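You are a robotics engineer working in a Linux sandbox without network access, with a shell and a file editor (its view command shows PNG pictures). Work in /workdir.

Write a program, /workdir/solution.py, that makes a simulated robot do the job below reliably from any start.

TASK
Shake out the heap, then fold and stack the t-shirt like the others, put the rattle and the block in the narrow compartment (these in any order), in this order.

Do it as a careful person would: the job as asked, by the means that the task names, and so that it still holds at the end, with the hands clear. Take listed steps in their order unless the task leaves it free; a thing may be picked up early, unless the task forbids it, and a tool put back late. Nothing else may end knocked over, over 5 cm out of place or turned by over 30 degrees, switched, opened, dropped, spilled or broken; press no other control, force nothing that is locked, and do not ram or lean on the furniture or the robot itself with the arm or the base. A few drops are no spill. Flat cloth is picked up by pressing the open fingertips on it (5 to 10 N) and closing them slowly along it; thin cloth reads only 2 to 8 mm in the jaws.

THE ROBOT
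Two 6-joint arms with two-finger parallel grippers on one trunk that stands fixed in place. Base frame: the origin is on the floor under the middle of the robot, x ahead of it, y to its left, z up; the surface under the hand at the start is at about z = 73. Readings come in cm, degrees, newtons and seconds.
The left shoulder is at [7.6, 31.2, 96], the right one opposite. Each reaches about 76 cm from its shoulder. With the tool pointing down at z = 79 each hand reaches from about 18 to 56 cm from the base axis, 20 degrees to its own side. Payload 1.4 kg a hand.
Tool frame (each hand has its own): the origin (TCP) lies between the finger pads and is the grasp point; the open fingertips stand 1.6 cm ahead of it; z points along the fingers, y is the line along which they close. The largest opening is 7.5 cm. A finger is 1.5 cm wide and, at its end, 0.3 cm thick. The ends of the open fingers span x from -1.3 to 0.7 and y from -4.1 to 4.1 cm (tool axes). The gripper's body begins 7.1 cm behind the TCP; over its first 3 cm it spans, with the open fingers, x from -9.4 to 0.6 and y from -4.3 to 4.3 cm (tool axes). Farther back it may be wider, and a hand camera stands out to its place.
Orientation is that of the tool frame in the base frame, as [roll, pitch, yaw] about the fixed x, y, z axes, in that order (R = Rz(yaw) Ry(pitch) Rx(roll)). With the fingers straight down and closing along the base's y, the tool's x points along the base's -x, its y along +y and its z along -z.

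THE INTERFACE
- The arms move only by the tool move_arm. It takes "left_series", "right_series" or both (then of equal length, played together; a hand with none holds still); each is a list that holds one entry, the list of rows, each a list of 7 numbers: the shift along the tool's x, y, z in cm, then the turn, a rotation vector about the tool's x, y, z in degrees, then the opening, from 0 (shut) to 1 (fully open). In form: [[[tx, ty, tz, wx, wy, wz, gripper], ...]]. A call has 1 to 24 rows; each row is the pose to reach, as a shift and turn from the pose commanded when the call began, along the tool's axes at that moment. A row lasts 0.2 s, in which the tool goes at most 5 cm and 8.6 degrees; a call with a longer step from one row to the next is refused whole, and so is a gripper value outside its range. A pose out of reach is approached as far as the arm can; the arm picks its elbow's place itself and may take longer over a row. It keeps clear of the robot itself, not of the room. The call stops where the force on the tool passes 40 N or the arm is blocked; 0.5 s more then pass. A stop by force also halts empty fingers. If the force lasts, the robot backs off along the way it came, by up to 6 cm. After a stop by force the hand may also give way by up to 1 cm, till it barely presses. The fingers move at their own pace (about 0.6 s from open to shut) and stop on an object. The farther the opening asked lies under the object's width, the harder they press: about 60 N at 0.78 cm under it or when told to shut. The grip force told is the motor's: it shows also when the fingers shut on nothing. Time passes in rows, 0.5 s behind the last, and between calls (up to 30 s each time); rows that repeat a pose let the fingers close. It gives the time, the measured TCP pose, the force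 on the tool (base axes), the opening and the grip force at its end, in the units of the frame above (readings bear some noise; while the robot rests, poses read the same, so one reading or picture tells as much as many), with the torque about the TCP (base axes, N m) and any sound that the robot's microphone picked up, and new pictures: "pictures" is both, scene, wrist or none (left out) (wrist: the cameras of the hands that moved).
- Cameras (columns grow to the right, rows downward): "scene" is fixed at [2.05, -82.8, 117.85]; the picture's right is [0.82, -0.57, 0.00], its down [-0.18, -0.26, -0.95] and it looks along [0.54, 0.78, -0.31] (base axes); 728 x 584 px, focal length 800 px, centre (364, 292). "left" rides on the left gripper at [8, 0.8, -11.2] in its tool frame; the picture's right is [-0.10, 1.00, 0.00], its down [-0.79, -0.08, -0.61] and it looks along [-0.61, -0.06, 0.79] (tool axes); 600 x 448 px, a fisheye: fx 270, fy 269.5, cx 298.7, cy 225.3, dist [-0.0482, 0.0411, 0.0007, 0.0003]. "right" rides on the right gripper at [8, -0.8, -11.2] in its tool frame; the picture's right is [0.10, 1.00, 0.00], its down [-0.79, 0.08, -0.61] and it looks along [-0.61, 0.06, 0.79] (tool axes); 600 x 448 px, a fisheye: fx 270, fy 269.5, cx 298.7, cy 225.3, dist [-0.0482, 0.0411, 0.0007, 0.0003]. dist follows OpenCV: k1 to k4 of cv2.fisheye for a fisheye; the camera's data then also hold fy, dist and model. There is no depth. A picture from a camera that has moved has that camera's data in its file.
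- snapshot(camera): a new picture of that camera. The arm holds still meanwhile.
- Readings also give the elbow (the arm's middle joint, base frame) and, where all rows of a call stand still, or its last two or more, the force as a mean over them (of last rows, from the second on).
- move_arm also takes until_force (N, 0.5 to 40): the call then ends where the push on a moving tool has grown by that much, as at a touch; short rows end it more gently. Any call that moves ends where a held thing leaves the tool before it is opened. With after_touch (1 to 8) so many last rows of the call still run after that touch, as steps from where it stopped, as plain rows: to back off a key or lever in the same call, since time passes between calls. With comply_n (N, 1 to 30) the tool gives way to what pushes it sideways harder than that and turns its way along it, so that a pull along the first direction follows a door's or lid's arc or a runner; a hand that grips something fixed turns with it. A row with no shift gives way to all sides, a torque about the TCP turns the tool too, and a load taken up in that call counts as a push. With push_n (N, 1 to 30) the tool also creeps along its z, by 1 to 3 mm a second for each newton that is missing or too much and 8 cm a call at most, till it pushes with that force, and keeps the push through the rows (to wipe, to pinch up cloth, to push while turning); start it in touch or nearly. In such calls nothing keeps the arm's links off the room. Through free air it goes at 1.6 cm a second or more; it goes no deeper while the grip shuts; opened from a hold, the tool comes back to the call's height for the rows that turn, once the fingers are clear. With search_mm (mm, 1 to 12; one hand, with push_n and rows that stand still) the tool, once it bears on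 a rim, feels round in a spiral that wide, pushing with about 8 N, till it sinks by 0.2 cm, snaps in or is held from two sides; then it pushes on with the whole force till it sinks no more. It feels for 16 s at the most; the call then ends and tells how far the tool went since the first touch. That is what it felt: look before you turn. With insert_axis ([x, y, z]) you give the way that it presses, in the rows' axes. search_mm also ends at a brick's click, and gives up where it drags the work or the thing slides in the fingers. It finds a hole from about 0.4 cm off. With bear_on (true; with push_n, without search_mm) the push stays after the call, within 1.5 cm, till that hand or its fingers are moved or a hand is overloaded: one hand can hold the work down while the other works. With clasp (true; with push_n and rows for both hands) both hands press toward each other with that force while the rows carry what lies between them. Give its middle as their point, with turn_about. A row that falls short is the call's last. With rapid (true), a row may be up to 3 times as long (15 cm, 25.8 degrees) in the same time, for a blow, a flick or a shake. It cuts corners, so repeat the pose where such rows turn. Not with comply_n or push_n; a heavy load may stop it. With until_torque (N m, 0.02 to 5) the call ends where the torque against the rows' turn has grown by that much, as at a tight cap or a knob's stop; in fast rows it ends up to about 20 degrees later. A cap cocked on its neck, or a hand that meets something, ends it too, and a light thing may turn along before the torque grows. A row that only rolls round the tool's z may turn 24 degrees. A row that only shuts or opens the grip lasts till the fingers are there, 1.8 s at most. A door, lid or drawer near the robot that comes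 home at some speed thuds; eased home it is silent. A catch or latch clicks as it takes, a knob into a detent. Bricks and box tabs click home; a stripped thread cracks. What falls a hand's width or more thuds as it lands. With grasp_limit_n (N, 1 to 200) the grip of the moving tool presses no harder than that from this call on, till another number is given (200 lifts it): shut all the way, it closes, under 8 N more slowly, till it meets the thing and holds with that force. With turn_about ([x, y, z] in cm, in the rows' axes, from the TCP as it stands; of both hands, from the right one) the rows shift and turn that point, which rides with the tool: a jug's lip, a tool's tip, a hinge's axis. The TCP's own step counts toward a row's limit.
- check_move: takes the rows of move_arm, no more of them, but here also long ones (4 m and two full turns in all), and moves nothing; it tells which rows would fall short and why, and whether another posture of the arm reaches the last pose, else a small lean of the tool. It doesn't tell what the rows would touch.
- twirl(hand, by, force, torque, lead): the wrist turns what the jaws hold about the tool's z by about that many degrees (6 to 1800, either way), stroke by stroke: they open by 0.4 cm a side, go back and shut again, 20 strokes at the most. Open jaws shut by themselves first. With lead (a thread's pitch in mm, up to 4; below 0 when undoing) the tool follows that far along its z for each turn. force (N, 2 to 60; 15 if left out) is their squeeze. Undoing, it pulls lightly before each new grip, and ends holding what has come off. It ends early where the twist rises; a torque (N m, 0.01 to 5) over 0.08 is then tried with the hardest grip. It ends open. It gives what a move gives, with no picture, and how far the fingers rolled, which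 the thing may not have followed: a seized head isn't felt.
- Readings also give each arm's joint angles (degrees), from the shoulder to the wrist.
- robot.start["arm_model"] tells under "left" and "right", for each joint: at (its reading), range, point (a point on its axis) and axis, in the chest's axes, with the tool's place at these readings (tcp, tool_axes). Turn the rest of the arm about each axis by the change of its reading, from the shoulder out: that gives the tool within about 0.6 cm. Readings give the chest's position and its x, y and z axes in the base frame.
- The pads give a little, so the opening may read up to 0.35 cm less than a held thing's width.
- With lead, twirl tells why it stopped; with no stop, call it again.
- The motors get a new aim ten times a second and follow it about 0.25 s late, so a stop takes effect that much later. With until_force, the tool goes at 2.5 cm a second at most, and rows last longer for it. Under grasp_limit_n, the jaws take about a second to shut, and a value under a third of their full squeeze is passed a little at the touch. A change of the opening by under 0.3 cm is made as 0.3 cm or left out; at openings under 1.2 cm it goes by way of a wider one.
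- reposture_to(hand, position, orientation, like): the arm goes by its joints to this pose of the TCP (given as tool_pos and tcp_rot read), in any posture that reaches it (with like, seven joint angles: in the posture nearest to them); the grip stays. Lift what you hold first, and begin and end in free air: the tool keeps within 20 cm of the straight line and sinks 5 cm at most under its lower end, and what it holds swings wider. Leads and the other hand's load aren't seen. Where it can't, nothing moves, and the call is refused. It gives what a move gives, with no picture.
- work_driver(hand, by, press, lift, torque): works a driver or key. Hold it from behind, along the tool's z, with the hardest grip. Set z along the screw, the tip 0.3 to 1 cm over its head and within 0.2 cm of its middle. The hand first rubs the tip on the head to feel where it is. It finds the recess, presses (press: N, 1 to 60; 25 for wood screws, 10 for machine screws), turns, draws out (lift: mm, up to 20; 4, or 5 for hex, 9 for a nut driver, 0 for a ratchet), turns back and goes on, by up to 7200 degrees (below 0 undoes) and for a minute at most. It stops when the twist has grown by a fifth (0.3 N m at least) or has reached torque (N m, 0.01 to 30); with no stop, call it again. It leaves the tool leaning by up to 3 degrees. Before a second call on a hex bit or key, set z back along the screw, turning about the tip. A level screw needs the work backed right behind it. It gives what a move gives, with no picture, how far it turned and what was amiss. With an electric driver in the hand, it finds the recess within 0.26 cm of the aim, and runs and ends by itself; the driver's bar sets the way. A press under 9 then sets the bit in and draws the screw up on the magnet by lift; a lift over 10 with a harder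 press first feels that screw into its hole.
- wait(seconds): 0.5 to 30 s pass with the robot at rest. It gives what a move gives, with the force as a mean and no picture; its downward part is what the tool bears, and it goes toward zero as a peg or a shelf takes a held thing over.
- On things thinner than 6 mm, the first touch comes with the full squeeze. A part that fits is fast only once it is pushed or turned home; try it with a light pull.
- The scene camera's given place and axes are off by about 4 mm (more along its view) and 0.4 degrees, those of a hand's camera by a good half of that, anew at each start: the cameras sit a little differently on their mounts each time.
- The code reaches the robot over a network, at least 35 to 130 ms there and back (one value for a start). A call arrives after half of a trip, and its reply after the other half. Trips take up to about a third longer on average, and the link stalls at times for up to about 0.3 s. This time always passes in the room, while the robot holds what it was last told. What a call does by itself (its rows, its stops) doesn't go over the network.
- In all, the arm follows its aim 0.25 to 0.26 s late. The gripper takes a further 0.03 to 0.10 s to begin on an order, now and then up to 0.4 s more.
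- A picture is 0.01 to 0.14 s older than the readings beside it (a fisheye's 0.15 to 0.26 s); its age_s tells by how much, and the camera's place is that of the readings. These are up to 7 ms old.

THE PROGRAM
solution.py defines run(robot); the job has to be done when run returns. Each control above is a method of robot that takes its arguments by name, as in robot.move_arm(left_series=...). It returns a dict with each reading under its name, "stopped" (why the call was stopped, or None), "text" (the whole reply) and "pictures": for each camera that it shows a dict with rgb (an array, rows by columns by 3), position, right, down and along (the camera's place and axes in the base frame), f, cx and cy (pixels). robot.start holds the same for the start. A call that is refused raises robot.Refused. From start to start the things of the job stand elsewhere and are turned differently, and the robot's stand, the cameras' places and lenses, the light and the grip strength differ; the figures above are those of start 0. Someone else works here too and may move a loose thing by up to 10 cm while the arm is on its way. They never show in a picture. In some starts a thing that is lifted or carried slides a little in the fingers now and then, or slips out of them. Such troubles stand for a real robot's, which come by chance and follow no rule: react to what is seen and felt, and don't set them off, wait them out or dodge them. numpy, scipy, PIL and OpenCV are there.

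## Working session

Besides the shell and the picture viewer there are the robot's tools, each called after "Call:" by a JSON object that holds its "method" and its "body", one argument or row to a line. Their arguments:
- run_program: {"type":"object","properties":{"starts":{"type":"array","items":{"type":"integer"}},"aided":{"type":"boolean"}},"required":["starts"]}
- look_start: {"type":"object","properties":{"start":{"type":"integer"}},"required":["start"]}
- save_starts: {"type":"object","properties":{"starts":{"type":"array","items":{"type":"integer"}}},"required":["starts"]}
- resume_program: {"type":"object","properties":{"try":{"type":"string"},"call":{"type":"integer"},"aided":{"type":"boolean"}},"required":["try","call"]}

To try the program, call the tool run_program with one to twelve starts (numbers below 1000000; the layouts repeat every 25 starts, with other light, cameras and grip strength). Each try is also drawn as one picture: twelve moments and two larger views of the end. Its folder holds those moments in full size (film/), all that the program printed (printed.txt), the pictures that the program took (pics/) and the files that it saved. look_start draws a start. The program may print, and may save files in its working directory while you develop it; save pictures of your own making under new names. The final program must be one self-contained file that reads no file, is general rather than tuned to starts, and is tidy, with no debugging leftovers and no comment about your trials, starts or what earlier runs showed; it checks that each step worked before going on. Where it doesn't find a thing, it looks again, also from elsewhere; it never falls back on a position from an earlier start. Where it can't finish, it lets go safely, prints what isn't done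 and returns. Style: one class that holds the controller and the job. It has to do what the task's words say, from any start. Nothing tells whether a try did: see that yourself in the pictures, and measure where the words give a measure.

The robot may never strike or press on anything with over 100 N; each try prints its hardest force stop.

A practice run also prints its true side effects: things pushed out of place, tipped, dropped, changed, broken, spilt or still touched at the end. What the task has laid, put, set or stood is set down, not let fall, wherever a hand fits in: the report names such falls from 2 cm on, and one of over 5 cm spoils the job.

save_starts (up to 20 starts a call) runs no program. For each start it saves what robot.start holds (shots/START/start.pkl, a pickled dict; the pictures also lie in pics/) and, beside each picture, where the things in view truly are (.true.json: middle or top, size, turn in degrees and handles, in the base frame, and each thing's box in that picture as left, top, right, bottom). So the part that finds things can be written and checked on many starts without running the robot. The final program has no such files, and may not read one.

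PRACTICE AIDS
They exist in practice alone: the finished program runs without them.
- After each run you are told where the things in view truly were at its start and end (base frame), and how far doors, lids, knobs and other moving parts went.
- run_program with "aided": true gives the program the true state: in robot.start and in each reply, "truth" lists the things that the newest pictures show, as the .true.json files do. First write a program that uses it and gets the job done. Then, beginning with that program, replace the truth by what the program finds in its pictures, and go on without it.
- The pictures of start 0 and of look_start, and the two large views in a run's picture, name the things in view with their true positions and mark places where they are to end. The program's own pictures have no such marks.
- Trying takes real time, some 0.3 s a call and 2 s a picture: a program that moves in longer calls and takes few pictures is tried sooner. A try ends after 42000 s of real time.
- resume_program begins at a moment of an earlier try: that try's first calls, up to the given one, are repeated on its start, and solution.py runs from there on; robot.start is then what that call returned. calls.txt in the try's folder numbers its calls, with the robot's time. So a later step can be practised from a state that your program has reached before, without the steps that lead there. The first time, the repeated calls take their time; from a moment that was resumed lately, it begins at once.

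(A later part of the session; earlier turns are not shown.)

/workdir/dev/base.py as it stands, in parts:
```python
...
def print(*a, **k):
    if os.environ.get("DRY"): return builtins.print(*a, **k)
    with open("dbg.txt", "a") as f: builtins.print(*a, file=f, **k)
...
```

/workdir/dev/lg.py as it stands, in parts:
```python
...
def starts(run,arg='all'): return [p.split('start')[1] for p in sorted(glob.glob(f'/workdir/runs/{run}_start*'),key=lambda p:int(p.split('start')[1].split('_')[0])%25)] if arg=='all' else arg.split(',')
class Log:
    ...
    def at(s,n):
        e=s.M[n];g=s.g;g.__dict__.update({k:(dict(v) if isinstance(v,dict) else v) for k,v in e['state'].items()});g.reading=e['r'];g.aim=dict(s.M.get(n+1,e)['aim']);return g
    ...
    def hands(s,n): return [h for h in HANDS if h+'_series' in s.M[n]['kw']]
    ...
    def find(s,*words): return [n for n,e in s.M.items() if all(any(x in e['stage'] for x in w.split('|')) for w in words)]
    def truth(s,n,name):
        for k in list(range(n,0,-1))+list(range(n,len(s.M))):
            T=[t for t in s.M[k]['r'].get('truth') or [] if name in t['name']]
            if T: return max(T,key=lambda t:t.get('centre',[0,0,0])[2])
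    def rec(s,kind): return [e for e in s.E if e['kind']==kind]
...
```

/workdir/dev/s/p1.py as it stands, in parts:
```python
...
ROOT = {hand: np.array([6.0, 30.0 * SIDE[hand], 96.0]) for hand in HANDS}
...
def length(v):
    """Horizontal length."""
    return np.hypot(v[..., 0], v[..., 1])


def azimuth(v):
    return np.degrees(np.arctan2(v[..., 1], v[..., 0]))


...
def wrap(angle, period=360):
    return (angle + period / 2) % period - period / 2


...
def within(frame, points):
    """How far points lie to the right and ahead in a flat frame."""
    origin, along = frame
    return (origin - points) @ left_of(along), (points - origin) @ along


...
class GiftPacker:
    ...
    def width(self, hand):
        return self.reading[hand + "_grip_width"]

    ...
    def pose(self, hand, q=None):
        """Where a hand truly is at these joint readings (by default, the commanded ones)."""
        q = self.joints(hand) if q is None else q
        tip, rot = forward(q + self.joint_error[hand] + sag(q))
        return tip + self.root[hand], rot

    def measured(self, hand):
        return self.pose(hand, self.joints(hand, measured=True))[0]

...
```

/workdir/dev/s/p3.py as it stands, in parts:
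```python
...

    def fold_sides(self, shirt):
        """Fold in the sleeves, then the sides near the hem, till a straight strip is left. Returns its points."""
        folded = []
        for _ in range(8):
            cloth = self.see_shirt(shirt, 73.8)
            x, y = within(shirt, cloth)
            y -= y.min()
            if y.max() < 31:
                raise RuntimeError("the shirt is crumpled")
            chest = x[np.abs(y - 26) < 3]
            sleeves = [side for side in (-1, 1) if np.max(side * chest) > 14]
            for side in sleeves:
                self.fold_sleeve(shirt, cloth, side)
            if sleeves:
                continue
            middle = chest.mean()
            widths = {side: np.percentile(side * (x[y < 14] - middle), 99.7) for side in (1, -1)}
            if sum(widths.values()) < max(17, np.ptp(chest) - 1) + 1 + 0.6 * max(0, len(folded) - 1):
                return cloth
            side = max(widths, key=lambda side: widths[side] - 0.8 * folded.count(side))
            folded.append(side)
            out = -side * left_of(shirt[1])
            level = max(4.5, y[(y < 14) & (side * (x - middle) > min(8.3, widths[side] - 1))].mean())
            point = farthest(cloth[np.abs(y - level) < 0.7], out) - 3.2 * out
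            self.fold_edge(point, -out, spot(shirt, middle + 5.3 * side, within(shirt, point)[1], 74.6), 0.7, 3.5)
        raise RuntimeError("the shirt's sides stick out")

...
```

View /tmp/v.png

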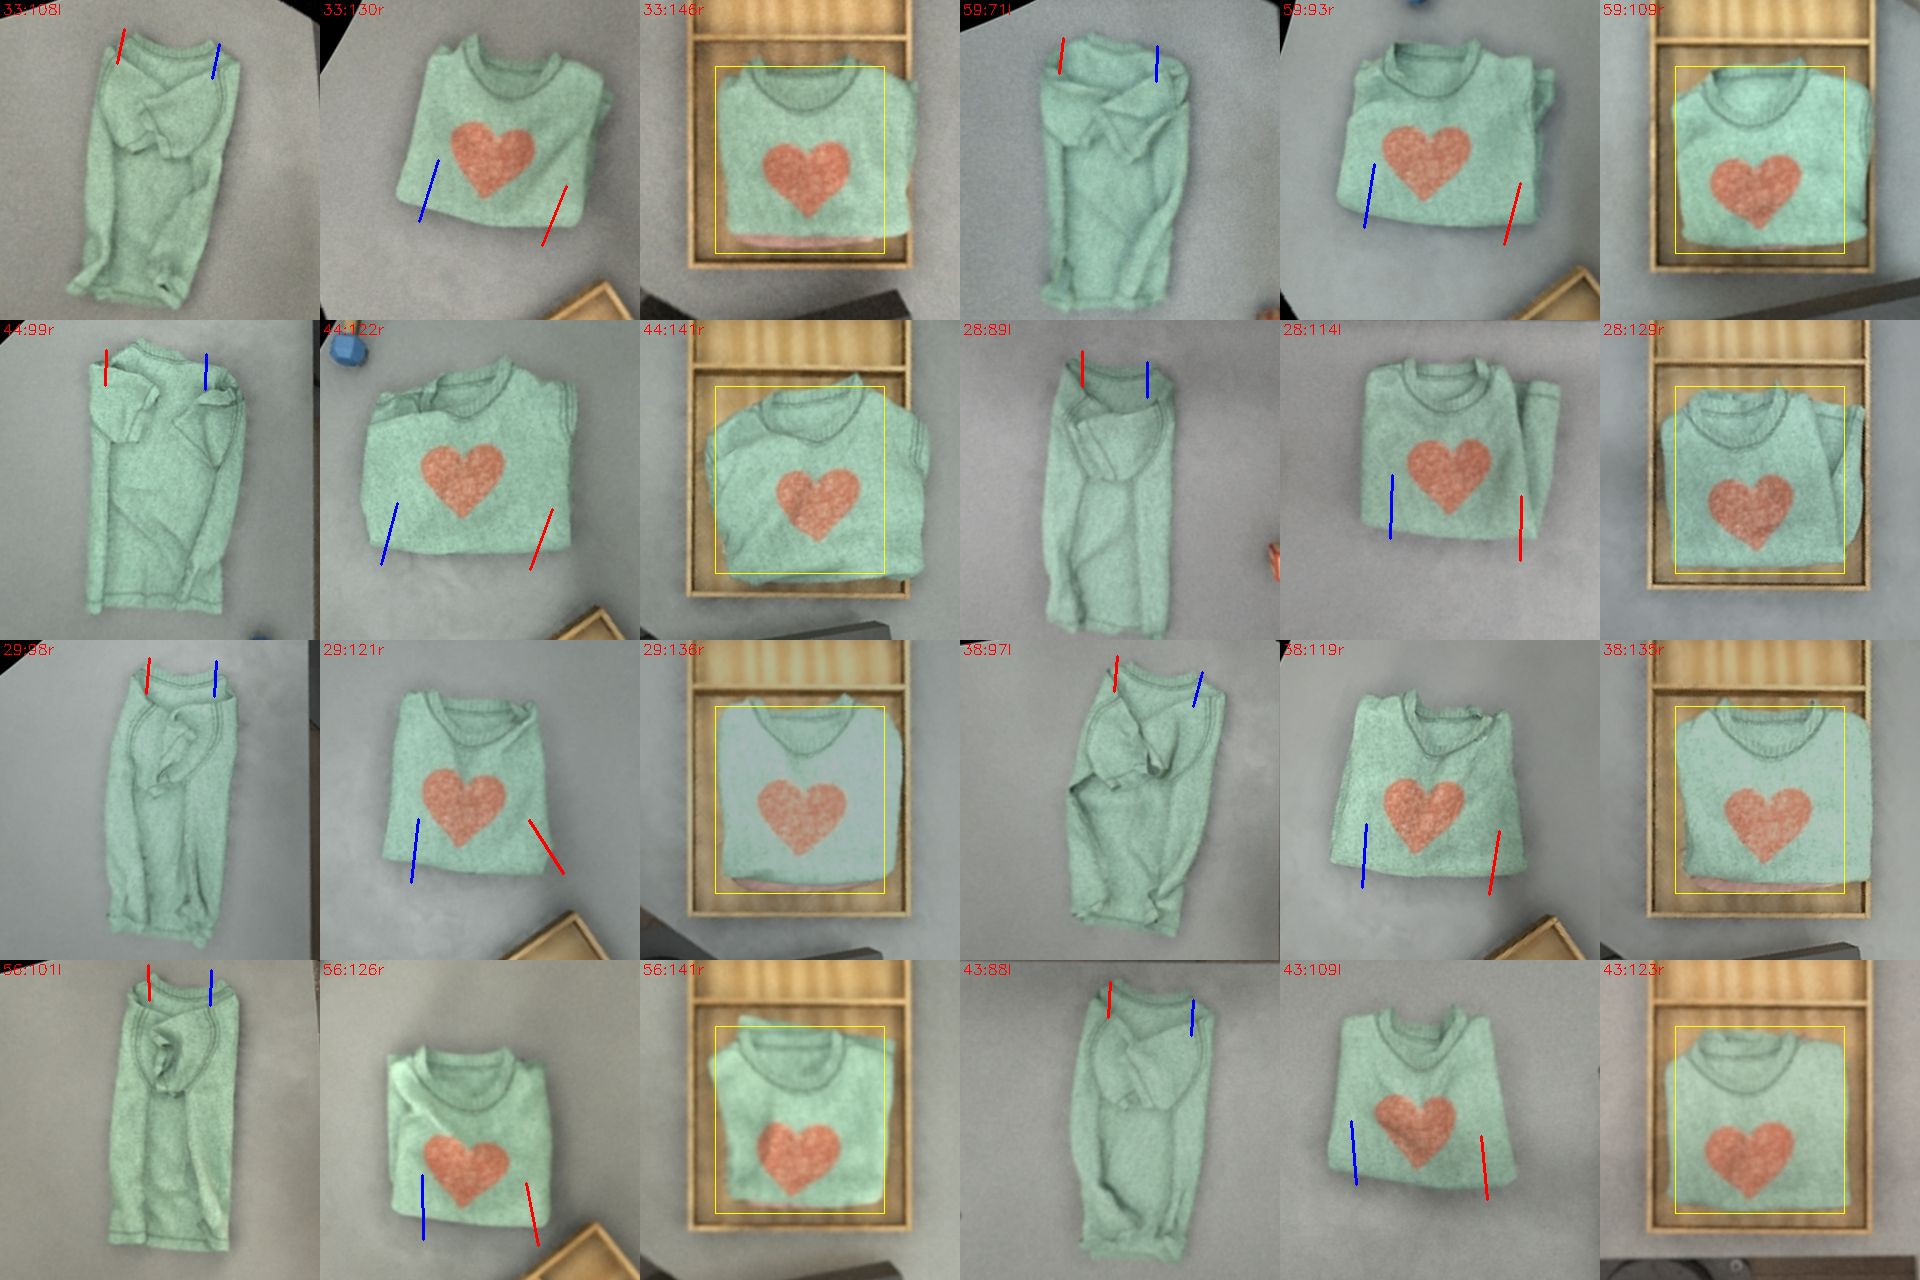

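```bash
cd /workdir/dev; python fh.py 022:33,59,44,28,29,38,56,43,48,74 2>&1 | cut -c1-220
```

```text
33 size 37.7 pin [-5.7  2.9] [7.2 3.7] rel [-6.5 33.5] [ 7.9 33. ] 
   neck,hem [[0.2, 1.9], [-4.7, 31.7], [6.2, 36.7]] -> [[-0.6, 38.1], [-4.9, 31.0], [8.8, 36.8]]
59 size 38.4 pin [-6.   4.3] [7.2 4.6] rel [-7.8 34. ] [ 7.  34.1] 
   neck,hem [[-2.1, 1.2], [-2.3, 35.9], [8.3, 36.2]] -> [[-2.7, 38.8], [-2.0, 34.8], [10.3, 36.5]]
44 size 37.8 pin [-6.4  4.8] [7.1 4.7] rel [-7.5 33.9] [ 7.5 33.4] 
   neck,hem [[-2.0, 1.7], [-2.9, 36.5], [7.1, 37.2]] -> [[-2.3, 40.8], [-3.1, 34.6], [6.3, 36.2]]
28 size 39.7 pin [-4.2  4.6] [3.8 3.1] rel [-5.6 35.3] [ 5.2 35.4] 
   neck,hem [[0.3, 1.9], [-5.4, 39.0], [4.1, 37.5]] -> [[-0.4, 38.6], [-5.6, 38.2], [8.1, 36.8]]
29 size 38.3 pin [-4.6  1.7] [4.1 1.8] rel [-4.8 33.9] [ 4.9 33.9] 
   neck,hem [[0.6, 1.3], [-1.4, 34.5], [2.8, 35.9]] -> [[-0.0, 39.0], [-1.3, 34.0], [2.5, 35.1]]
38 size 36.6 pin [-4.9  2.7] [5.9 2.5] rel [-6.  32.4] [ 6.9 32.2] 
   neck,hem [[0.9, 1.2], [-4.8, 33.6], [3.3, 34.7]] -> [[1.1, 37.9], [-5.0, 32.6], [2.1, 34.6]]
56 size 37.8 pin [-4.1  2.5] [4.2 1.4] rel [-5.4 33.3] [ 5.2 33.3] 
   neck,hem [[-0.0, 1.5], [-3.7, 34.6], [3.4, 37.0]] -> [[-0.2, 35.9], [-4.4, 32.6], [3.1, 35.2]]
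43 size 38.5 pin [-5.9  5.9] [4.7 3.6] rel [-6.9 34.2] [ 6.2 34.3] 
   neck,hem [[-0.1, 2.3], [-5.1, 33.4], [-0.8, 34.5]] -> [[0.1, 38.5], [-5.2, 33.7], [-0.7, 34.3]]
48 size 39.7 pin [-5.8  5.3] [4.  3.6] rel [-6.6 35.1] [ 5.7 34.7] 
   neck,hem [[-1.9, 2.3], [-5.1, 37.5], [4.4, 35.4]] -> [[-3.8, 39.9], [-3.4, 37.5], [2.1, 35.7]]
74 size 39.2 pin [-4.7  5.3] [4.6 2.8] rel [-5.8 35.1] [ 5.7 34.8] 
   neck,hem [[0.3, 1.9], [-3.9, 36.6], [3.7, 37.7]] -> [[-0.4, 39.3], [-4.8, 35.8], [3.7, 36.6]]
```

View /tmp/v.png

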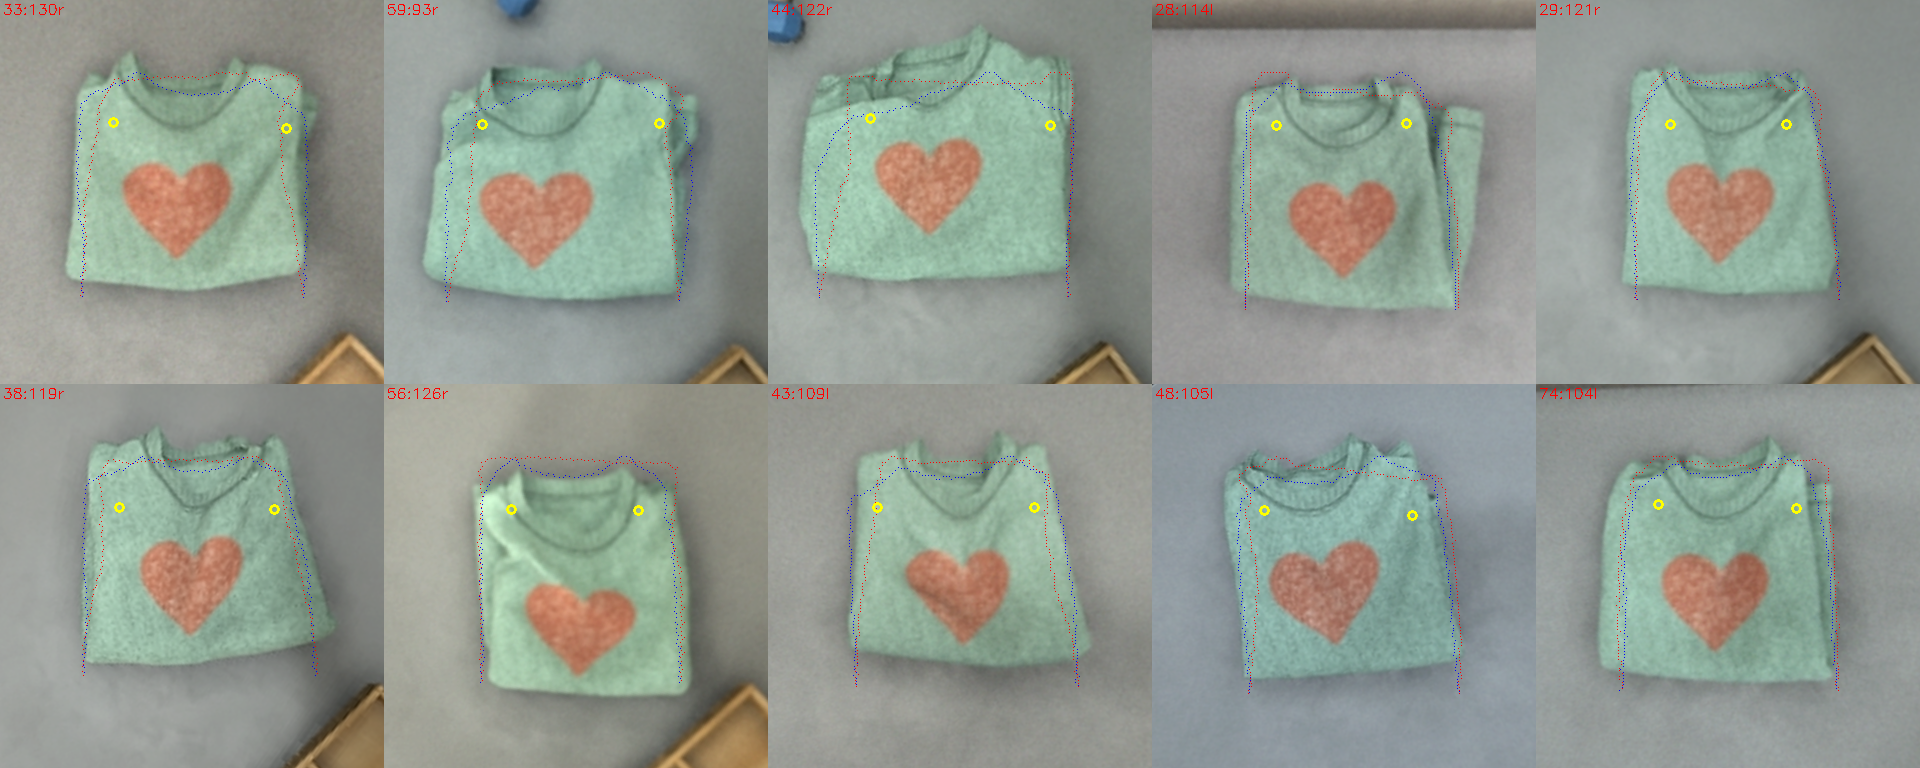

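```bash
cd /workdir/dev; cat sv.py; python sv.py 022 33,59,44,28,56 0 7 2>&1 | cut -c1-220
```

```text
"""sv.py RUN starts [first count]: rectified shirt views with the next pinches"""
from lg import *
rows=[];first=int(sys.argv[3]) if len(sys.argv)>3 else 0;N=int(sys.argv[4]) if len(sys.argv)>4 else 9;per=max(1,6//N);W=1920//(N*per)
for s in starts(*sys.argv[1:3]):
    L=Log(sys.argv[1],s);sh=L.rec('plan_shirt')[0]['out'];row=[];ns=L.find('look','see_shirt|see_bundle|heap_grips|see_heap');st=L.find('stack')
    ns=[n for n in ns if n+1 not in ns];hp=[n for n in ns if 'pick_heap' in L.M[n]['stage']];ns=[n for n in ns if n not in hp[:-1]]
    ns+=[n for n in L.find('look','find_tray') if st and n>st[-1]][:1]
    for n,m in list(zip(ns,ns[1:]+[9999]))[first:][:N]:
        S=L.M[n]['stage'];fr,z,half=(spot(sh,0,19),sh[1]),73.7,26
        if 'pick_heap' in S: fr,half=(np.array(L.truth(n,'green')['centre']),L.M[n]['state']['table'][1]),20
        if 'see_bundle' in S: fr,z,half=(spot(sh,0,10),-sh[1]),74.5,18
        if 'find_tray' in S: fr,z,half=L.M[n]['state']['tray'],78.3,21
        im,px=L.top(n,fr,z,half,W)
        for k in L.find('lower'):
            if n<k<m:
                g=L.at(k)
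                for h in L.hands(k): p,R=g.pose(h,g.joints(h,True));y=R[:,1]*g.width(h)/2;cv2.line(im,px(p-y),px(p+y),(255,0,0) if h=='right' else (0,0,255),2)
        row.append(im)
    rows.append(row+[np.zeros((W,W,3),np.uint8)]*(N-len(row)))
grid(sum(rows,[]),N*per)
```

View /tmp/v.png

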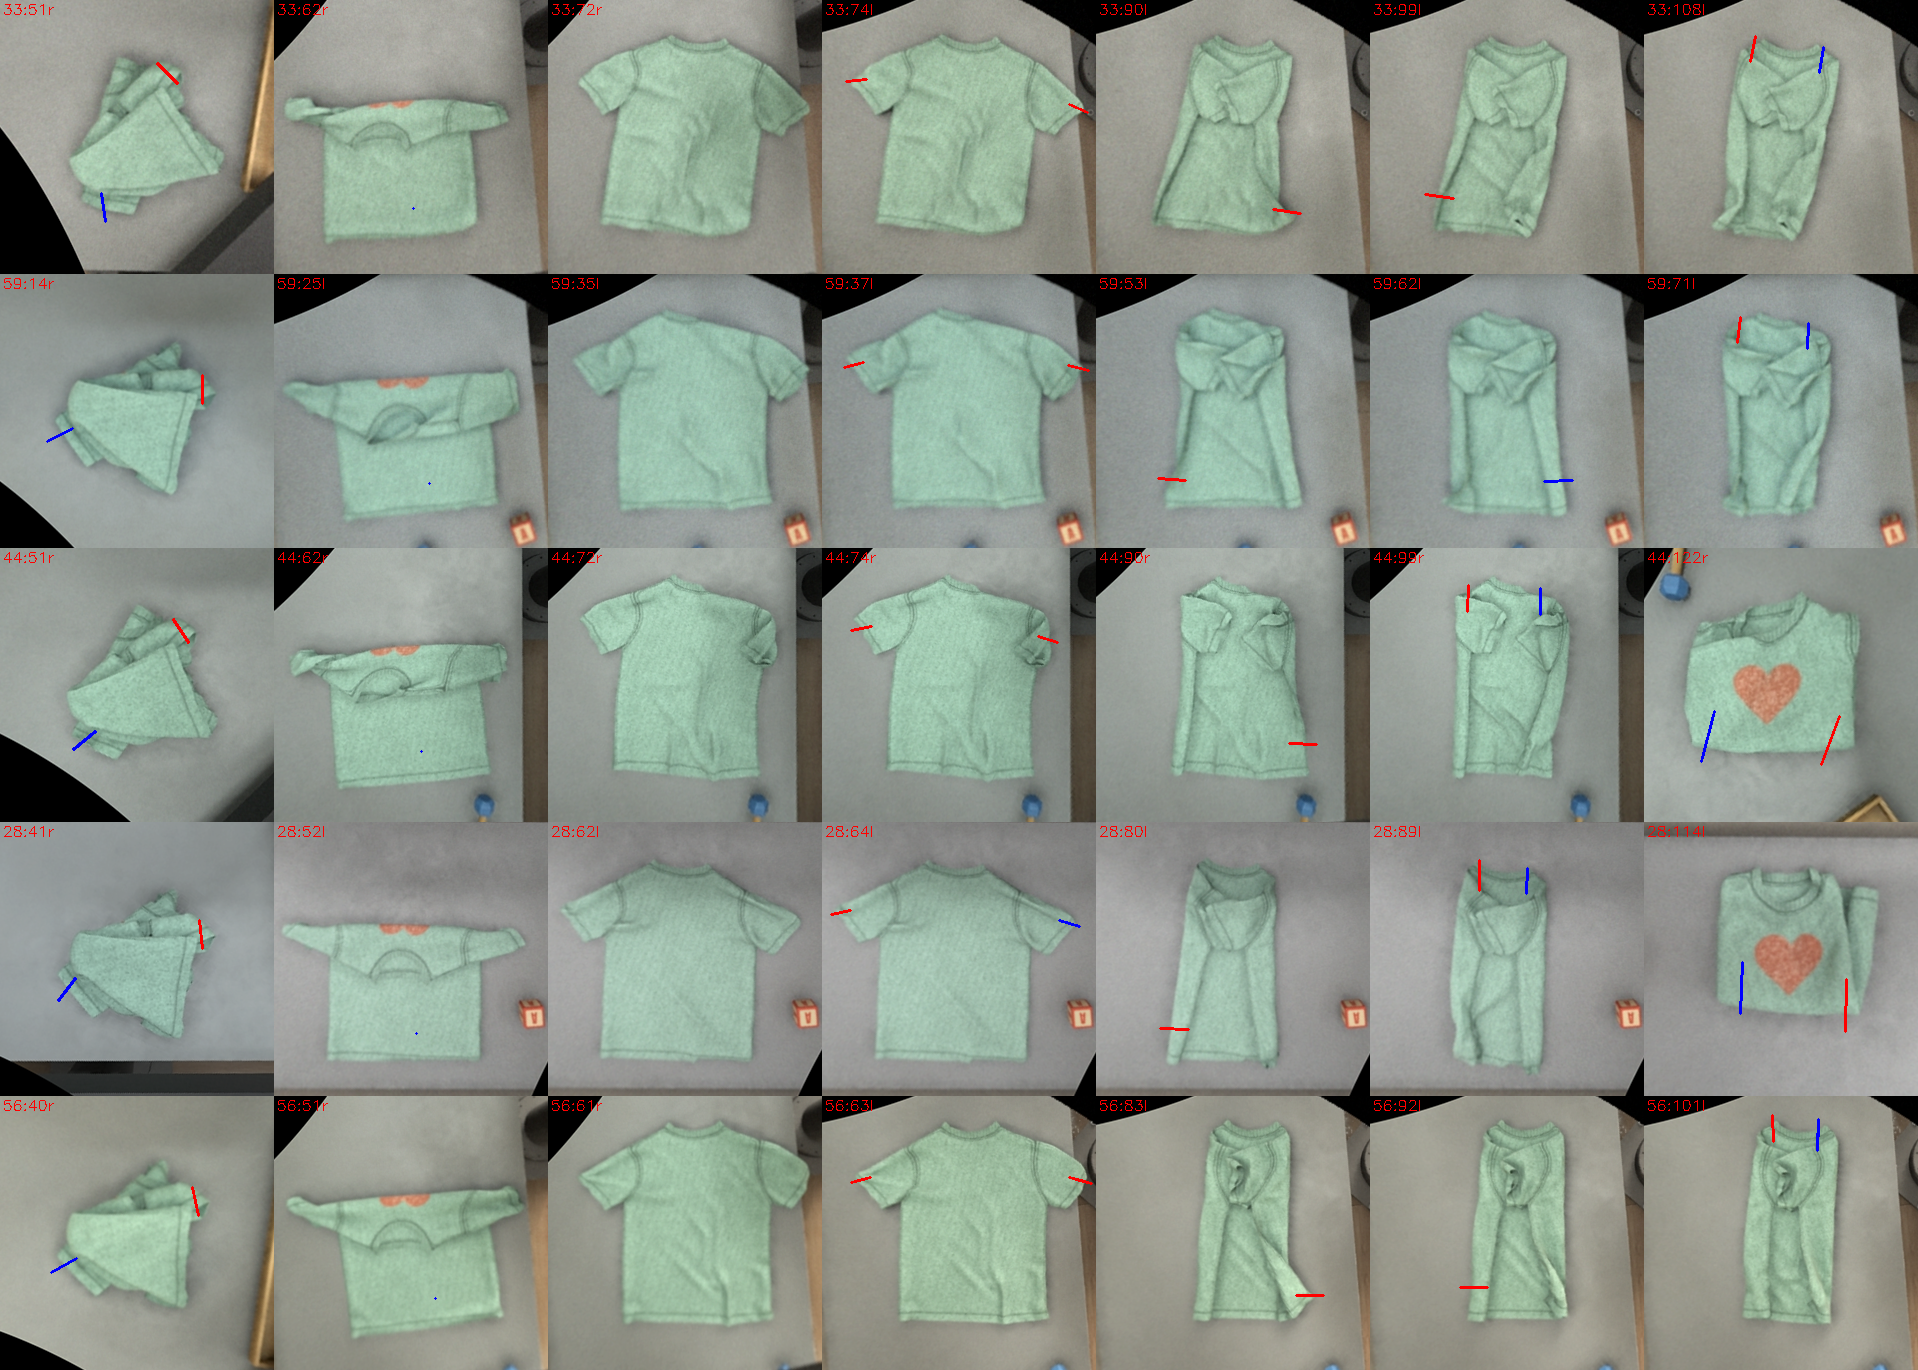

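```bash
cd /workdir/dev; cat wrap.py; cat > /tmp/q.py <<'E'
import sys;sys.path.insert(0,'/workdir/dev')
from lg import *
L=Log('022','33');print(L.truth(74,'green'))
for n in range(72,92): print(n,L.M[n]['stage'][-3:],bool(L.M[n]['r'].get('truth')),L.hands(n))
E
python /tmp/q.py | cut -c1-600
```

```text
import os, pickle, sys, time, traceback
def _stage():
    f = sys._getframe(); n = []
    while f:
        if hasattr(GiftPacker, f.f_code.co_name) and not f.f_code.co_name.startswith("_"): n.append(f.f_code.co_name)
        f = f.f_back
    return [x for x in n[::-1] if x not in ("run", "send", "drive", "trace", "attempt", "work", "stack_shirt", "spread", "fill_compartment")]
class _Spy:
    def __init__(s, robot): s.robot = robot; s.start = robot.start; s.Refused = robot.Refused; s.file = open("log2.pkl", "wb"); s.n = 0; s.t0 = time.time()
    def put(s, **e): pickle.dump(dict(e, n=s.n, stage=_stage()), s.file); s.file.flush()
    def move_arm(s, **kw):
        st = _stage(); own = "pictures" in kw
        if not own and st:
            if st[-1] in ("shake_out", "shake", "stack", "turn_over"): kw["pictures"] = "both"
            elif st[-1] == "lower" or st[-2:] in (["pinch", "jaws"], ["take_toy", "jaws"], ["carry_toy", "jaws"], ["slide_tray", "jaws"]): kw["pictures"] = "wrist"
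        r = s.robot.move_arm(**kw); s.n += 1; q = {k: v for k, v in r.items() if k != "text"}; g = s.g
        q["pictures"] = {c: dict(p, rgb=cv2.imencode(".png" if own else ".jpg", p["rgb"])[1]) for c, p in (r.get("pictures") or {}).items()}
        s.put(kind="move", kw=kw, r=q, aim=dict(g.aim), wall=time.time() - s.t0, cpu=time.process_time(),
              state=dict(table=g.table, tray=g.tray, toys=dict(g.toys), joint_error=dict(g.joint_error), root=dict(g.root), stacked=g.stacked))
        return r
def _watch(name):
    f = getattr(GiftPacker, name); static = isinstance(GiftPacker.__dict__[name], staticmethod)
    def small(x):
        if isinstance(x, np.ndarray) and x.size > 200 or isinstance(x, SimpleNamespace): return None
        return [small(y) for y in x] if isinstance(x, (tuple, list)) else x
    def _w(self, *a, **k):
        out = f(*a, **k) if static else f(self, *a, **k)
        self.robot.put(kind=name, args=small(a), out=small(out)); return out
    _w.__name__ = name; setattr(GiftPacker, name, _w)
def run(robot):
    for n in "plan_shirt align axis pinch turn_over see_pile see_tray heap_grips take_toy stack slide_tray carry_toy".split():
        if hasattr(GiftPacker, n): _watch(n)
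    spy = _Spy(robot); spy.put(kind="start", r=robot.start); g = spy.g = GiftPacker(spy)
    try:
        g.work()
    except Exception:
        tb = traceback.format_exc(); spy.put(kind="error", text=tb); print("EXC", tb[-400:])
{'name': 'green baby t-shirt', 'centre': [49.7, -18.4, 73.4], 'corners': [[56.0, 1.6, 74.3], [30.6, -14.5, 74.1], [54.9, -40.4, 73.3], [73.4, -20.0, 73.2]], 'top_z': 75.4, 'own_corners': [[56.4, -0.9, 73.2], [73.3, -19.9, 74.3], [54.8, -40.3, 74.0], [31.3, -4.4, 73.7]], 'lies_open': 0.91, 'neck': [35.9, -27.7, 73.4]}
72 ['see_cloth', 'view_of', 'look'] True ['right']
73 ['view_of', 'reach', 'travel'] True ['left', 'right']
74 ['see_cloth', 'view_of', 'look'] True ['left']
75 ['pinch', 'reach', 'travel'] True ['left', 'right']
76 ['fold_edge', 'pinch', 'lower'] True ['right']
77 ['fold_edge', 'pinch', 'jaws'] True ['right']
78 ['fold_sleeve', 'fold_edge', 'turn_over'] True ['right']
79 ['fold_edge', 'release', 'jaws'] True ['right']
80 ['fold_sleeve', 'fold_edge', 'release'] True ['right']
81 ['release', 'shake_off', 'jaws'] True ['right']
82 ['pinch', 'reach', 'travel'] True ['right']
83 ['fold_edge', 'pinch', 'lower'] True ['right']
84 ['fold_edge', 'pinch', 'jaws'] True ['right']
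85 ['fold_sleeve', 'fold_edge', 'turn_over'] True ['right']
86 ['fold_edge', 'release', 'jaws'] True ['right']
87 ['fold_sleeve', 'fold_edge', 'release'] True ['right']
88 ['release', 'shake_off', 'jaws'] True ['right']
89 ['view_of', 'reach', 'travel'] True ['left', 'right']
90 ['see_cloth', 'view_of', 'look'] True ['left']
91 ['pinch', 'reach', 'travel'] True ['left', 'right']
```

```bash
cd /workdir/dev; cat pk.py; cat > sf.py <<'E'
"""sf.py RUN:starts: sleeve folds: pinch/release and truth corners in the shirt's frame"""
from lg import *
for a in sys.argv[1:]:
  run,ss=a.split(':')
  for s in starts(run,ss):
    L=Log(run,s);ks=L.find('fold_sides','turn_over')
    if not ks: continue
    sh=[e for e in L.rec('align') if e['n']<ks[0]][-1]['out'];W=lambda p:np.round(np.array(within(sh,np.array(p))).T,1).tolist()
    print('==',s)
    for k in ks:
        h=L.hands(k)[0];p0=L.at(k-1).measured(h);w=L.g.width(h);p1=L.at(k).measured(h);side=np.sign(W(p0)[0]);sl='fold_sleeve' in L.M[k]['stage']
        i=(3 if side>0 else 2) if sl else (0 if side>0 else 1)
        T=[L.truth(n,'green') for n in (k-3,k-1,k,k+3)]
        print(k,'slv' if sl else 'hem',h[0],'w%.2f'%w,W(p0),'->',W(p1),'corner',*[W(t['own_corners'][i]) for t in T],'neck',W(T[0]['neck'])[0],W(T[-1]['neck'])[0])
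E
python sf.py 022:33,59,44,28,56,29
```

```text
"""pk.py RUN cols start:n:cam[:f] ..."""
from lg import *
cols=int(sys.argv[2]);W=min(728,1920//cols);H=int(W*.77);ims=[];C={}
for a in sys.argv[3:]:
    s,i,c=a.split(':')[:3]
    if s not in C: C={s:Log(sys.argv[1],s)}
    try: im=C[s].pic(int(i),dict(l='left',r='right',s='scene')[c])['rgb']
    except Exception: im=np.zeros((400,600,3),np.uint8)
    if c!='s' and a.count(':')==2: im=im[:310,100:500]
    im=cv2.resize(im,(W,H),interpolation=cv2.INTER_AREA if im.shape[1]>W else cv2.INTER_CUBIC);cv2.putText(im,a,(4,16),0,.55,(255,0,0),2);ims.append(im)
grid(ims,cols)
== 33
78 slv r w0.22 [-20.8, 26.1] -> [-0.3, 27.3] corner [-21.5, 26.5] [-21.3, 26.8] [-0.4, 28.1] [0.3, 27.6] neck -0.8 -1.5
85 slv r w0.16 [20.8, 26.7] -> [-2.6, 28.0] corner [21.1, 28.6] [20.9, 28.4] [-1.7, 29.7] [-4.0, 28.1] neck -1.5 -0.6
94 hem r w0.34 [11.5, 5.3] -> [4.2, 5.7] corner [13.3, 4.7] [11.1, 4.6] [4.1, 5.0] [4.4, 5.4] neck -0.6 -0.7
103 hem r w0.23 [-11.0, 5.1] -> [-6.1, 5.2] corner [-11.5, -1.3] [-13.6, -0.7] [-9.0, 0.1] [-8.0, 0.0] neck -0.7 -0.8
== 59
41 slv r w0.18 [-20.5, 27.3] -> [-0.4, 28.9] corner [-20.4, 29.1] [-20.7, 29.0] [-1.4, 30.0] [-0.9, 29.7] neck 0.9 0.0
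48 slv r w0.22 [21.3, 26.7] -> [-2.8, 27.5] corner [21.5, 27.0] [21.3, 27.4] [-2.5, 28.4] [-2.1, 27.5] neck 0.0 0.2
57 hem r w0.22 [-12.6, 5.6] -> [-6.8, 5.7] corner [-13.3, 0.6] [-15.6, 1.1] [-9.7, 1.7] [-11.3, 1.5] neck 0.2 0.0
66 hem l w0.46 [8.0, 4.7] -> [3.2, 4.8] corner [7.5, -1.4] [8.1, -1.2] [2.0, -0.1] [-1.2, 0.8] neck 0.0 0.1
== 44
78 slv r w0.21 [-19.2, 27.2] -> [-1.8, 28.8] corner [-20.3, 29.5] [-21.0, 29.1] [-1.9, 29.6] [-1.6, 31.0] neck 1.2 0.5
85 slv r w0.21 [15.2, 26.6] -> [2.5, 28.0] corner [13.0, 23.4] [13.2, 23.7] [0.6, 25.4] [0.7, 26.3] neck 0.5 0.5
94 hem r w0.27 [12.6, 6.4] -> [5.4, 6.4] corner [14.5, 0.5] [14.4, 1.3] [6.0, 0.8] [2.1, 1.1] neck 0.5 0.6
== 28
68 slv r w0.22 [-21.2, 26.9] -> [0.8, 28.4] corner [-22.2, 27.4] [-21.6, 28.4] [-0.4, 30.6] [3.5, 28.2] neck -0.6 -1.6
75 slv l w0.16 [21.2, 26.6] -> [-3.1, 28.2] corner [21.3, 28.7] [21.6, 28.1] [-3.0, 29.8] [-3.5, 29.2] neck -1.6 -0.2
84 hem r w0.37 [-9.1, 5.2] -> [-5.1, 5.2] corner [-8.3, -1.1] [-9.8, -0.4] [-2.1, 0.6] [-3.5, -0.4] neck -0.2 -0.9
== 56
67 slv r w0.31 [-20.3, 27.2] -> [-0.7, 28.3] corner [-22.2, 27.9] [-20.8, 28.4] [-0.6, 29.5] [1.8, 27.6] neck -0.5 -1.4
78 slv r w0.20 [20.1, 27.3] -> [-2.4, 28.3] corner [21.1, 30.0] [21.2, 30.4] [-1.0, 30.6] [-1.9, 29.9] neck -0.1 0.8
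87 hem r w0.20 [12.0, 4.8] -> [5.8, 5.1] corner [12.9, 4.5] [12.7, 5.2] [6.8, 5.6] [5.4, 4.0] neck 0.8 0.8
96 hem r w0.35 [-8.3, 6.3] -> [-4.7, 6.4] corner [-6.6, 0.2] [-6.3, 0.8] [-3.3, 1.3] [-4.2, 1.0] neck 0.8 1.0
== 29
60 slv r w0.17 [-21.9, 25.9] -> [0.4, 27.1] corner [-22.3, 25.8] [-22.0, 25.9] [0.6, 27.2] [2.3, 24.3] neck -1.8 -2.8
75 slv r w0.22 [17.8, 27.2] -> [-0.8, 28.3] corner [19.8, 28.6] [19.3, 28.5] [2.0, 29.7] [1.2, 28.9] neck -1.1 -0.9
84 hem r w0.20 [12.7, 5.2] -> [4.6, 5.4] corner [14.1, 4.8] [12.3, 4.3] [4.6, 4.5] [2.9, 4.1] neck -0.9 -0.9
93 hem r w0.24 [-12.1, 6.5] -> [-5.8, 6.6] corner [-13.6, 1.0] [-15.7, 3.2] [-9.1, 3.2] [-4.2, 1.1] neck -0.9 -0.7
```

```bash
cd /workdir/dev; cat hg.py; python sv.py 022 51,48,43,74,29,38 0 3 2>&1 | cut -c1-220
```

```text
"""hg.py RUN:starts ...: heap grips, zoomed, in the heap's frame"""
from lg import *
ims=[];H=sys.argv[1]
for a in sys.argv[2:]:
  run,ss=a.split(':')
  for s in starts(run,ss):
    L=Log(run,s);k=[n for n in L.find('pick_heap','lower') if len(L.hands(n))==2]
    if not k: continue
    k=k[0];n=[m for m in L.find('look','pick_heap') if m<k][-1];gr=[e for e in L.rec('heap_grips') if e['n']<k][-1]['out'];way=unit(gr['right'][1])
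    im,px=L.top(n,(gr[H][0],-left_of(way)),74,7,270);g=L.at(k);p,R=g.pose(H,g.joints(H,True));y=R[:,1]*g.width(H)/2
    for q in (p-y,p+y): cv2.circle(im,px(q),5,(255,0,0),1)
    g=L.at(k+1);cv2.circle(im,px(g.measured(H)),4,(0,0,255),-1);cv2.circle(im,px(gr[H][0]),2,(255,255,0),-1);cv2.putText(im,'w%.2f'%g.width(H),(2,262),0,.5,(255,0,0),1);ims.append(im)
grid(ims,7)
```

View /tmp/v.png

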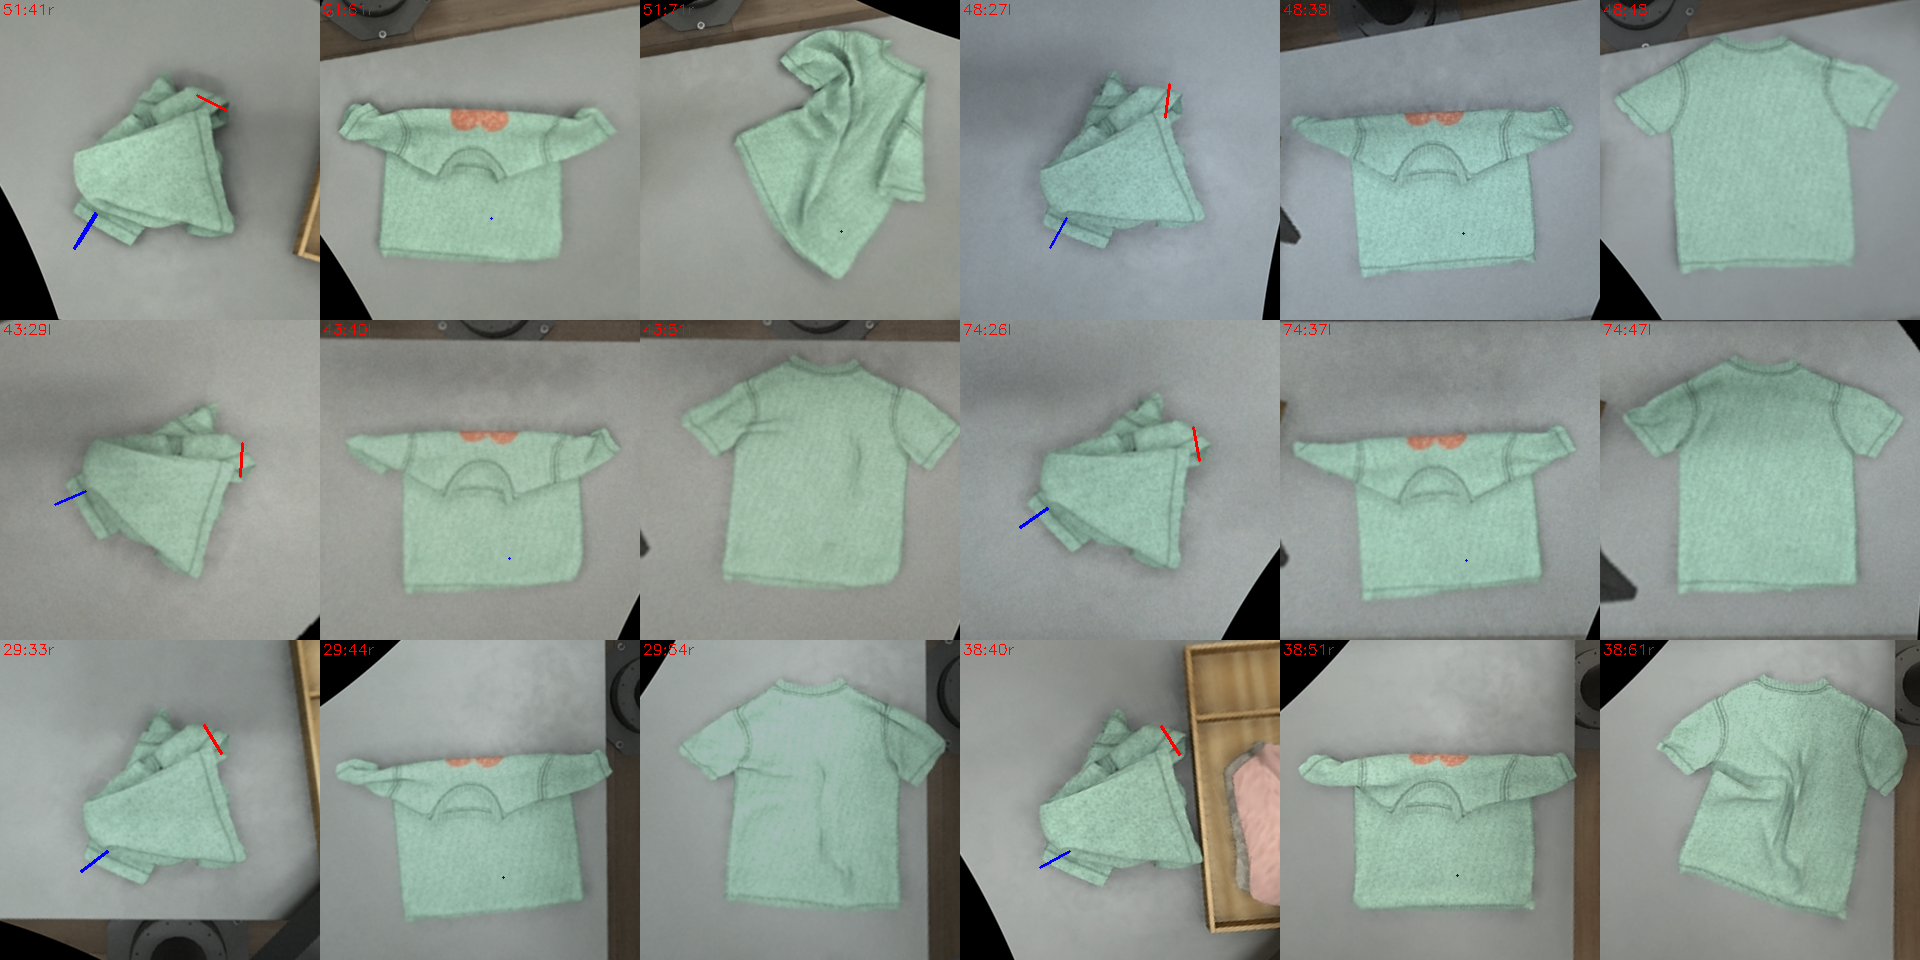

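```bash
cd /workdir/dev; cat > bz.py <<'E'
from lg import *
for a in sys.argv[1:]:
  run,ss=a.split(':')
  for s in starts(run,ss):
    L=Log(run,s);ks=[k for k in L.find('brush') if L.hands(k)==['right']][:4]
    if not ks: continue
    o=[]
    for k in ks:
        g=L.at(k);R=g.pose('right')[1];o.append('%.2f/%.2f'%(g.measured('right')[2]-73,g.pose('right')[0][2]-73))
    g=L.at(ks[0]);R=g.pose('right')[1];r=length(g.measured('right')-ROOT['right']);sh=L.rec('plan_shirt')[0]['out']
    c=[]
    for k in L.find('lower'):
        if 'right' in L.hands(k) and 'stack' not in L.M[k]['stage']: g=L.at(k);m=g.measured('right');c.append('%.0f:%.2f'%(length(m-ROOT['right']),m[2]-73))
    al=L.rec('align');d=wrap(azimuth(al[1]['out'][1])-azimuth(al[0]['out'][1])) if len(al)>1 else 99
    print(s,'drag %5.1f'%d,'r%.0f lean%.0f yaw%.0f'%(r,np.degrees(np.arccos(-R[2,2])),wrap(azimuth(R[:,2])-azimuth(sh[1]))),*o,'|',*c[:6],'e',g.joint_error['right'][3:5])
E
python bz.py 022:all 021:all 2>&1 | cut -c1-200
```

```text
51 drag  -4.7 r60 lean46 yaw-103 1.45/1.91 6.23/7.11 1.12/1.91 6.51/7.10 | 59:0.69 61:0.53 64:2.18 65:0.95 e [-2.2  1.1]
28 drag  -0.9 r57 lean46 yaw-111 2.51/1.89 6.95/7.09 2.10/1.89 6.77/7.09 | 30:-0.10 32:-0.02 57:-0.04 39:0.39 40:0.38 e [ 3.6 -1.2]
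29 drag  -7.7 r55 lean46 yaw-144 2.18/1.90 6.96/7.10 2.13/1.91 7.07/7.10 | 32:0.16 54:0.36 30:0.17 30:0.19 30:0.19 52:0.15 e [-1.5  1.5]
56 drag  -6.6 r54 lean46 yaw-124 2.30/1.90 6.92/7.11 2.19/1.90 7.08/7.10 | 34:0.18 50:0.07 32:0.24 32:0.28 54:0.12 58:0.38 e [2.3 0.6]
33 drag  -9.9 r57 lean46 yaw-138 2.29/1.90 6.93/7.10 2.05/1.90 7.02/7.10 | 26:0.32 31:0.53 50:0.22 37:0.34 57:0.28 62:0.49 e [-0.  -0.3]
59 drag  -4.7 r57 lean46 yaw-124 2.38/1.90 6.86/7.11 2.20/1.90 7.06/7.09 | 42:0.12 48:0.13 40:0.22 63:0.29 36:0.20 e [ 4.2 -0. ]
38 drag  -8.5 r54 lean46 yaw-131 1.67/1.90 6.92/7.10 2.21/1.90 7.07/7.10 | 37:0.18 46:0.26 35:0.39 58:0.50 55:0.57 32:0.17 e [-2.2  0. ]
43 drag  -5.4 r61 lean46 yaw-100 2.24/1.90 7.00/7.10 1.88/1.90 6.60/7.10 | 53:0.15 36:0.27 59:0.13 42:0.68 e [-0.4 -1.8]
44 drag  -6.8 r55 lean46 yaw-136 2.15/1.90 6.75/7.10 2.02/1.90 6.91/7.10 | 34:0.23 33:0.40 50:0.17 32:0.50 52:0.22 38:0.05 e [-0.4  1.1]
48 drag  -0.8 r62 lean46 yaw-106 2.37/1.91 6.93/7.11 2.13/1.91 6.42/7.11 | 60:0.85 46:0.74 e [-3.5  0.5]
74 drag  -4.1 r59 lean46 yaw-106 2.31/1.89 7.06/7.10 2.38/1.89 6.84/7.10 | 49:0.22 33:0.34 41:0.88 e [ 1.5 -0. ]
26 drag  -2.9 r64 lean46 yaw-98 2.05/1.90 6.68/7.11 2.09/1.91 6.79/7.10 | 58:0.22 e [-1.9  1.1]
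2 drag  -3.9 r55 lean42 yaw-97 2.28/1.90 6.99/7.10 2.02/1.90 6.66/7.10 | 37:0.15 29:0.25 53:0.11 35:0.82 e [1.  0.1]
30 drag  -5.5 r59 lean42 yaw-100 2.25/1.90 7.01/7.10 2.11/1.90 6.59/7.10 | 49:0.02 34:0.20 41:0.68 e [0.3 0.2]
31 drag -11.4 r53 lean46 yaw-122 2.14/1.90 6.92/7.11 2.15/1.90 7.03/7.10 | 40:0.27 36:0.39 48:0.25 32:0.55 54:0.30 54:0.39 e [2.2 0.4]
34 drag  -4.5 r58 lean46 yaw-108 2.25/1.89 6.98/7.08 2.31/1.89 6.66/7.09 | 42:0.04 32:0.26 59:0.02 40:0.62 e [4. 0.]
13 drag  99.0 r44 lean46 yaw-131 2.23/1.90 7.04/7.10 2.08/1.90 5.39/5.39 | 37:0.21 e [-1.9  0.4]
39 drag  -2.8 r60 lean42 yaw-106 2.30/1.90 6.79/7.10 2.08/1.90 6.59/7.10 | 40:0.27 45:0.86 e [0.7 1.8]
40 drag  -6.5 r54 lean46 yaw-141 2.15/1.90 6.84/7.10 2.19/1.90 7.21/7.10 | 33:0.34 53:0.42 53:0.16 28:0.14 52:0.06 35:0.29 e [ 1.2 -1.5]
45 drag  -9.1 r54 lean46 yaw-127 2.14/1.90 6.87/7.10 2.12/1.90 7.01/7.10 | 40:0.17 36:0.14 48:0.10 34:0.37 62:0.31 31:0.21 e [ 0.3 -0. ]
21 drag  -3.7 r57 lean46 yaw-111 2.12/1.91 6.94/7.10 2.25/1.91 6.46/7.11 | 32:0.26 31:0.26 39:0.97 e [-2.4 -0.6]
49 drag  -1.5 r65 lean42 yaw-99 2.32/1.89 6.96/7.10 1.96/1.89 6.65/7.09 | 49:0.14 38:2.58 e [ 1.7 -0.5]
```

```bash
cd /workdir/dev; sed -i "s/way=unit(gr\['right'\]\[1\])/way=toward(gr['right'][2]-80) if length(gr['right'][1])==0 else unit(gr['right'][1])/" hg.py; python hg.py left 022:59,44,48,33,28,56,43,74,29,38,51 021:2,30,31 && cp /tmp/v.png /tmp/v1.png; python - <<'E'
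import sys;sys.path.insert(0,'/workdir/dev')
from lg import *
a=[]
for s in ('59','44','56','29'):
    L=Log('022',s);k=L.find('shake_out')[:3];a+=[f'{s}:{k[0]}:s',f'{s}:{k[1]}:s',f'{s}:{k[1]}:l:f',f'{s}:{k[2]}:s']
os.system('python pk.py 022 4 '+' '.join(a))
E
```

```text
(no output)
```

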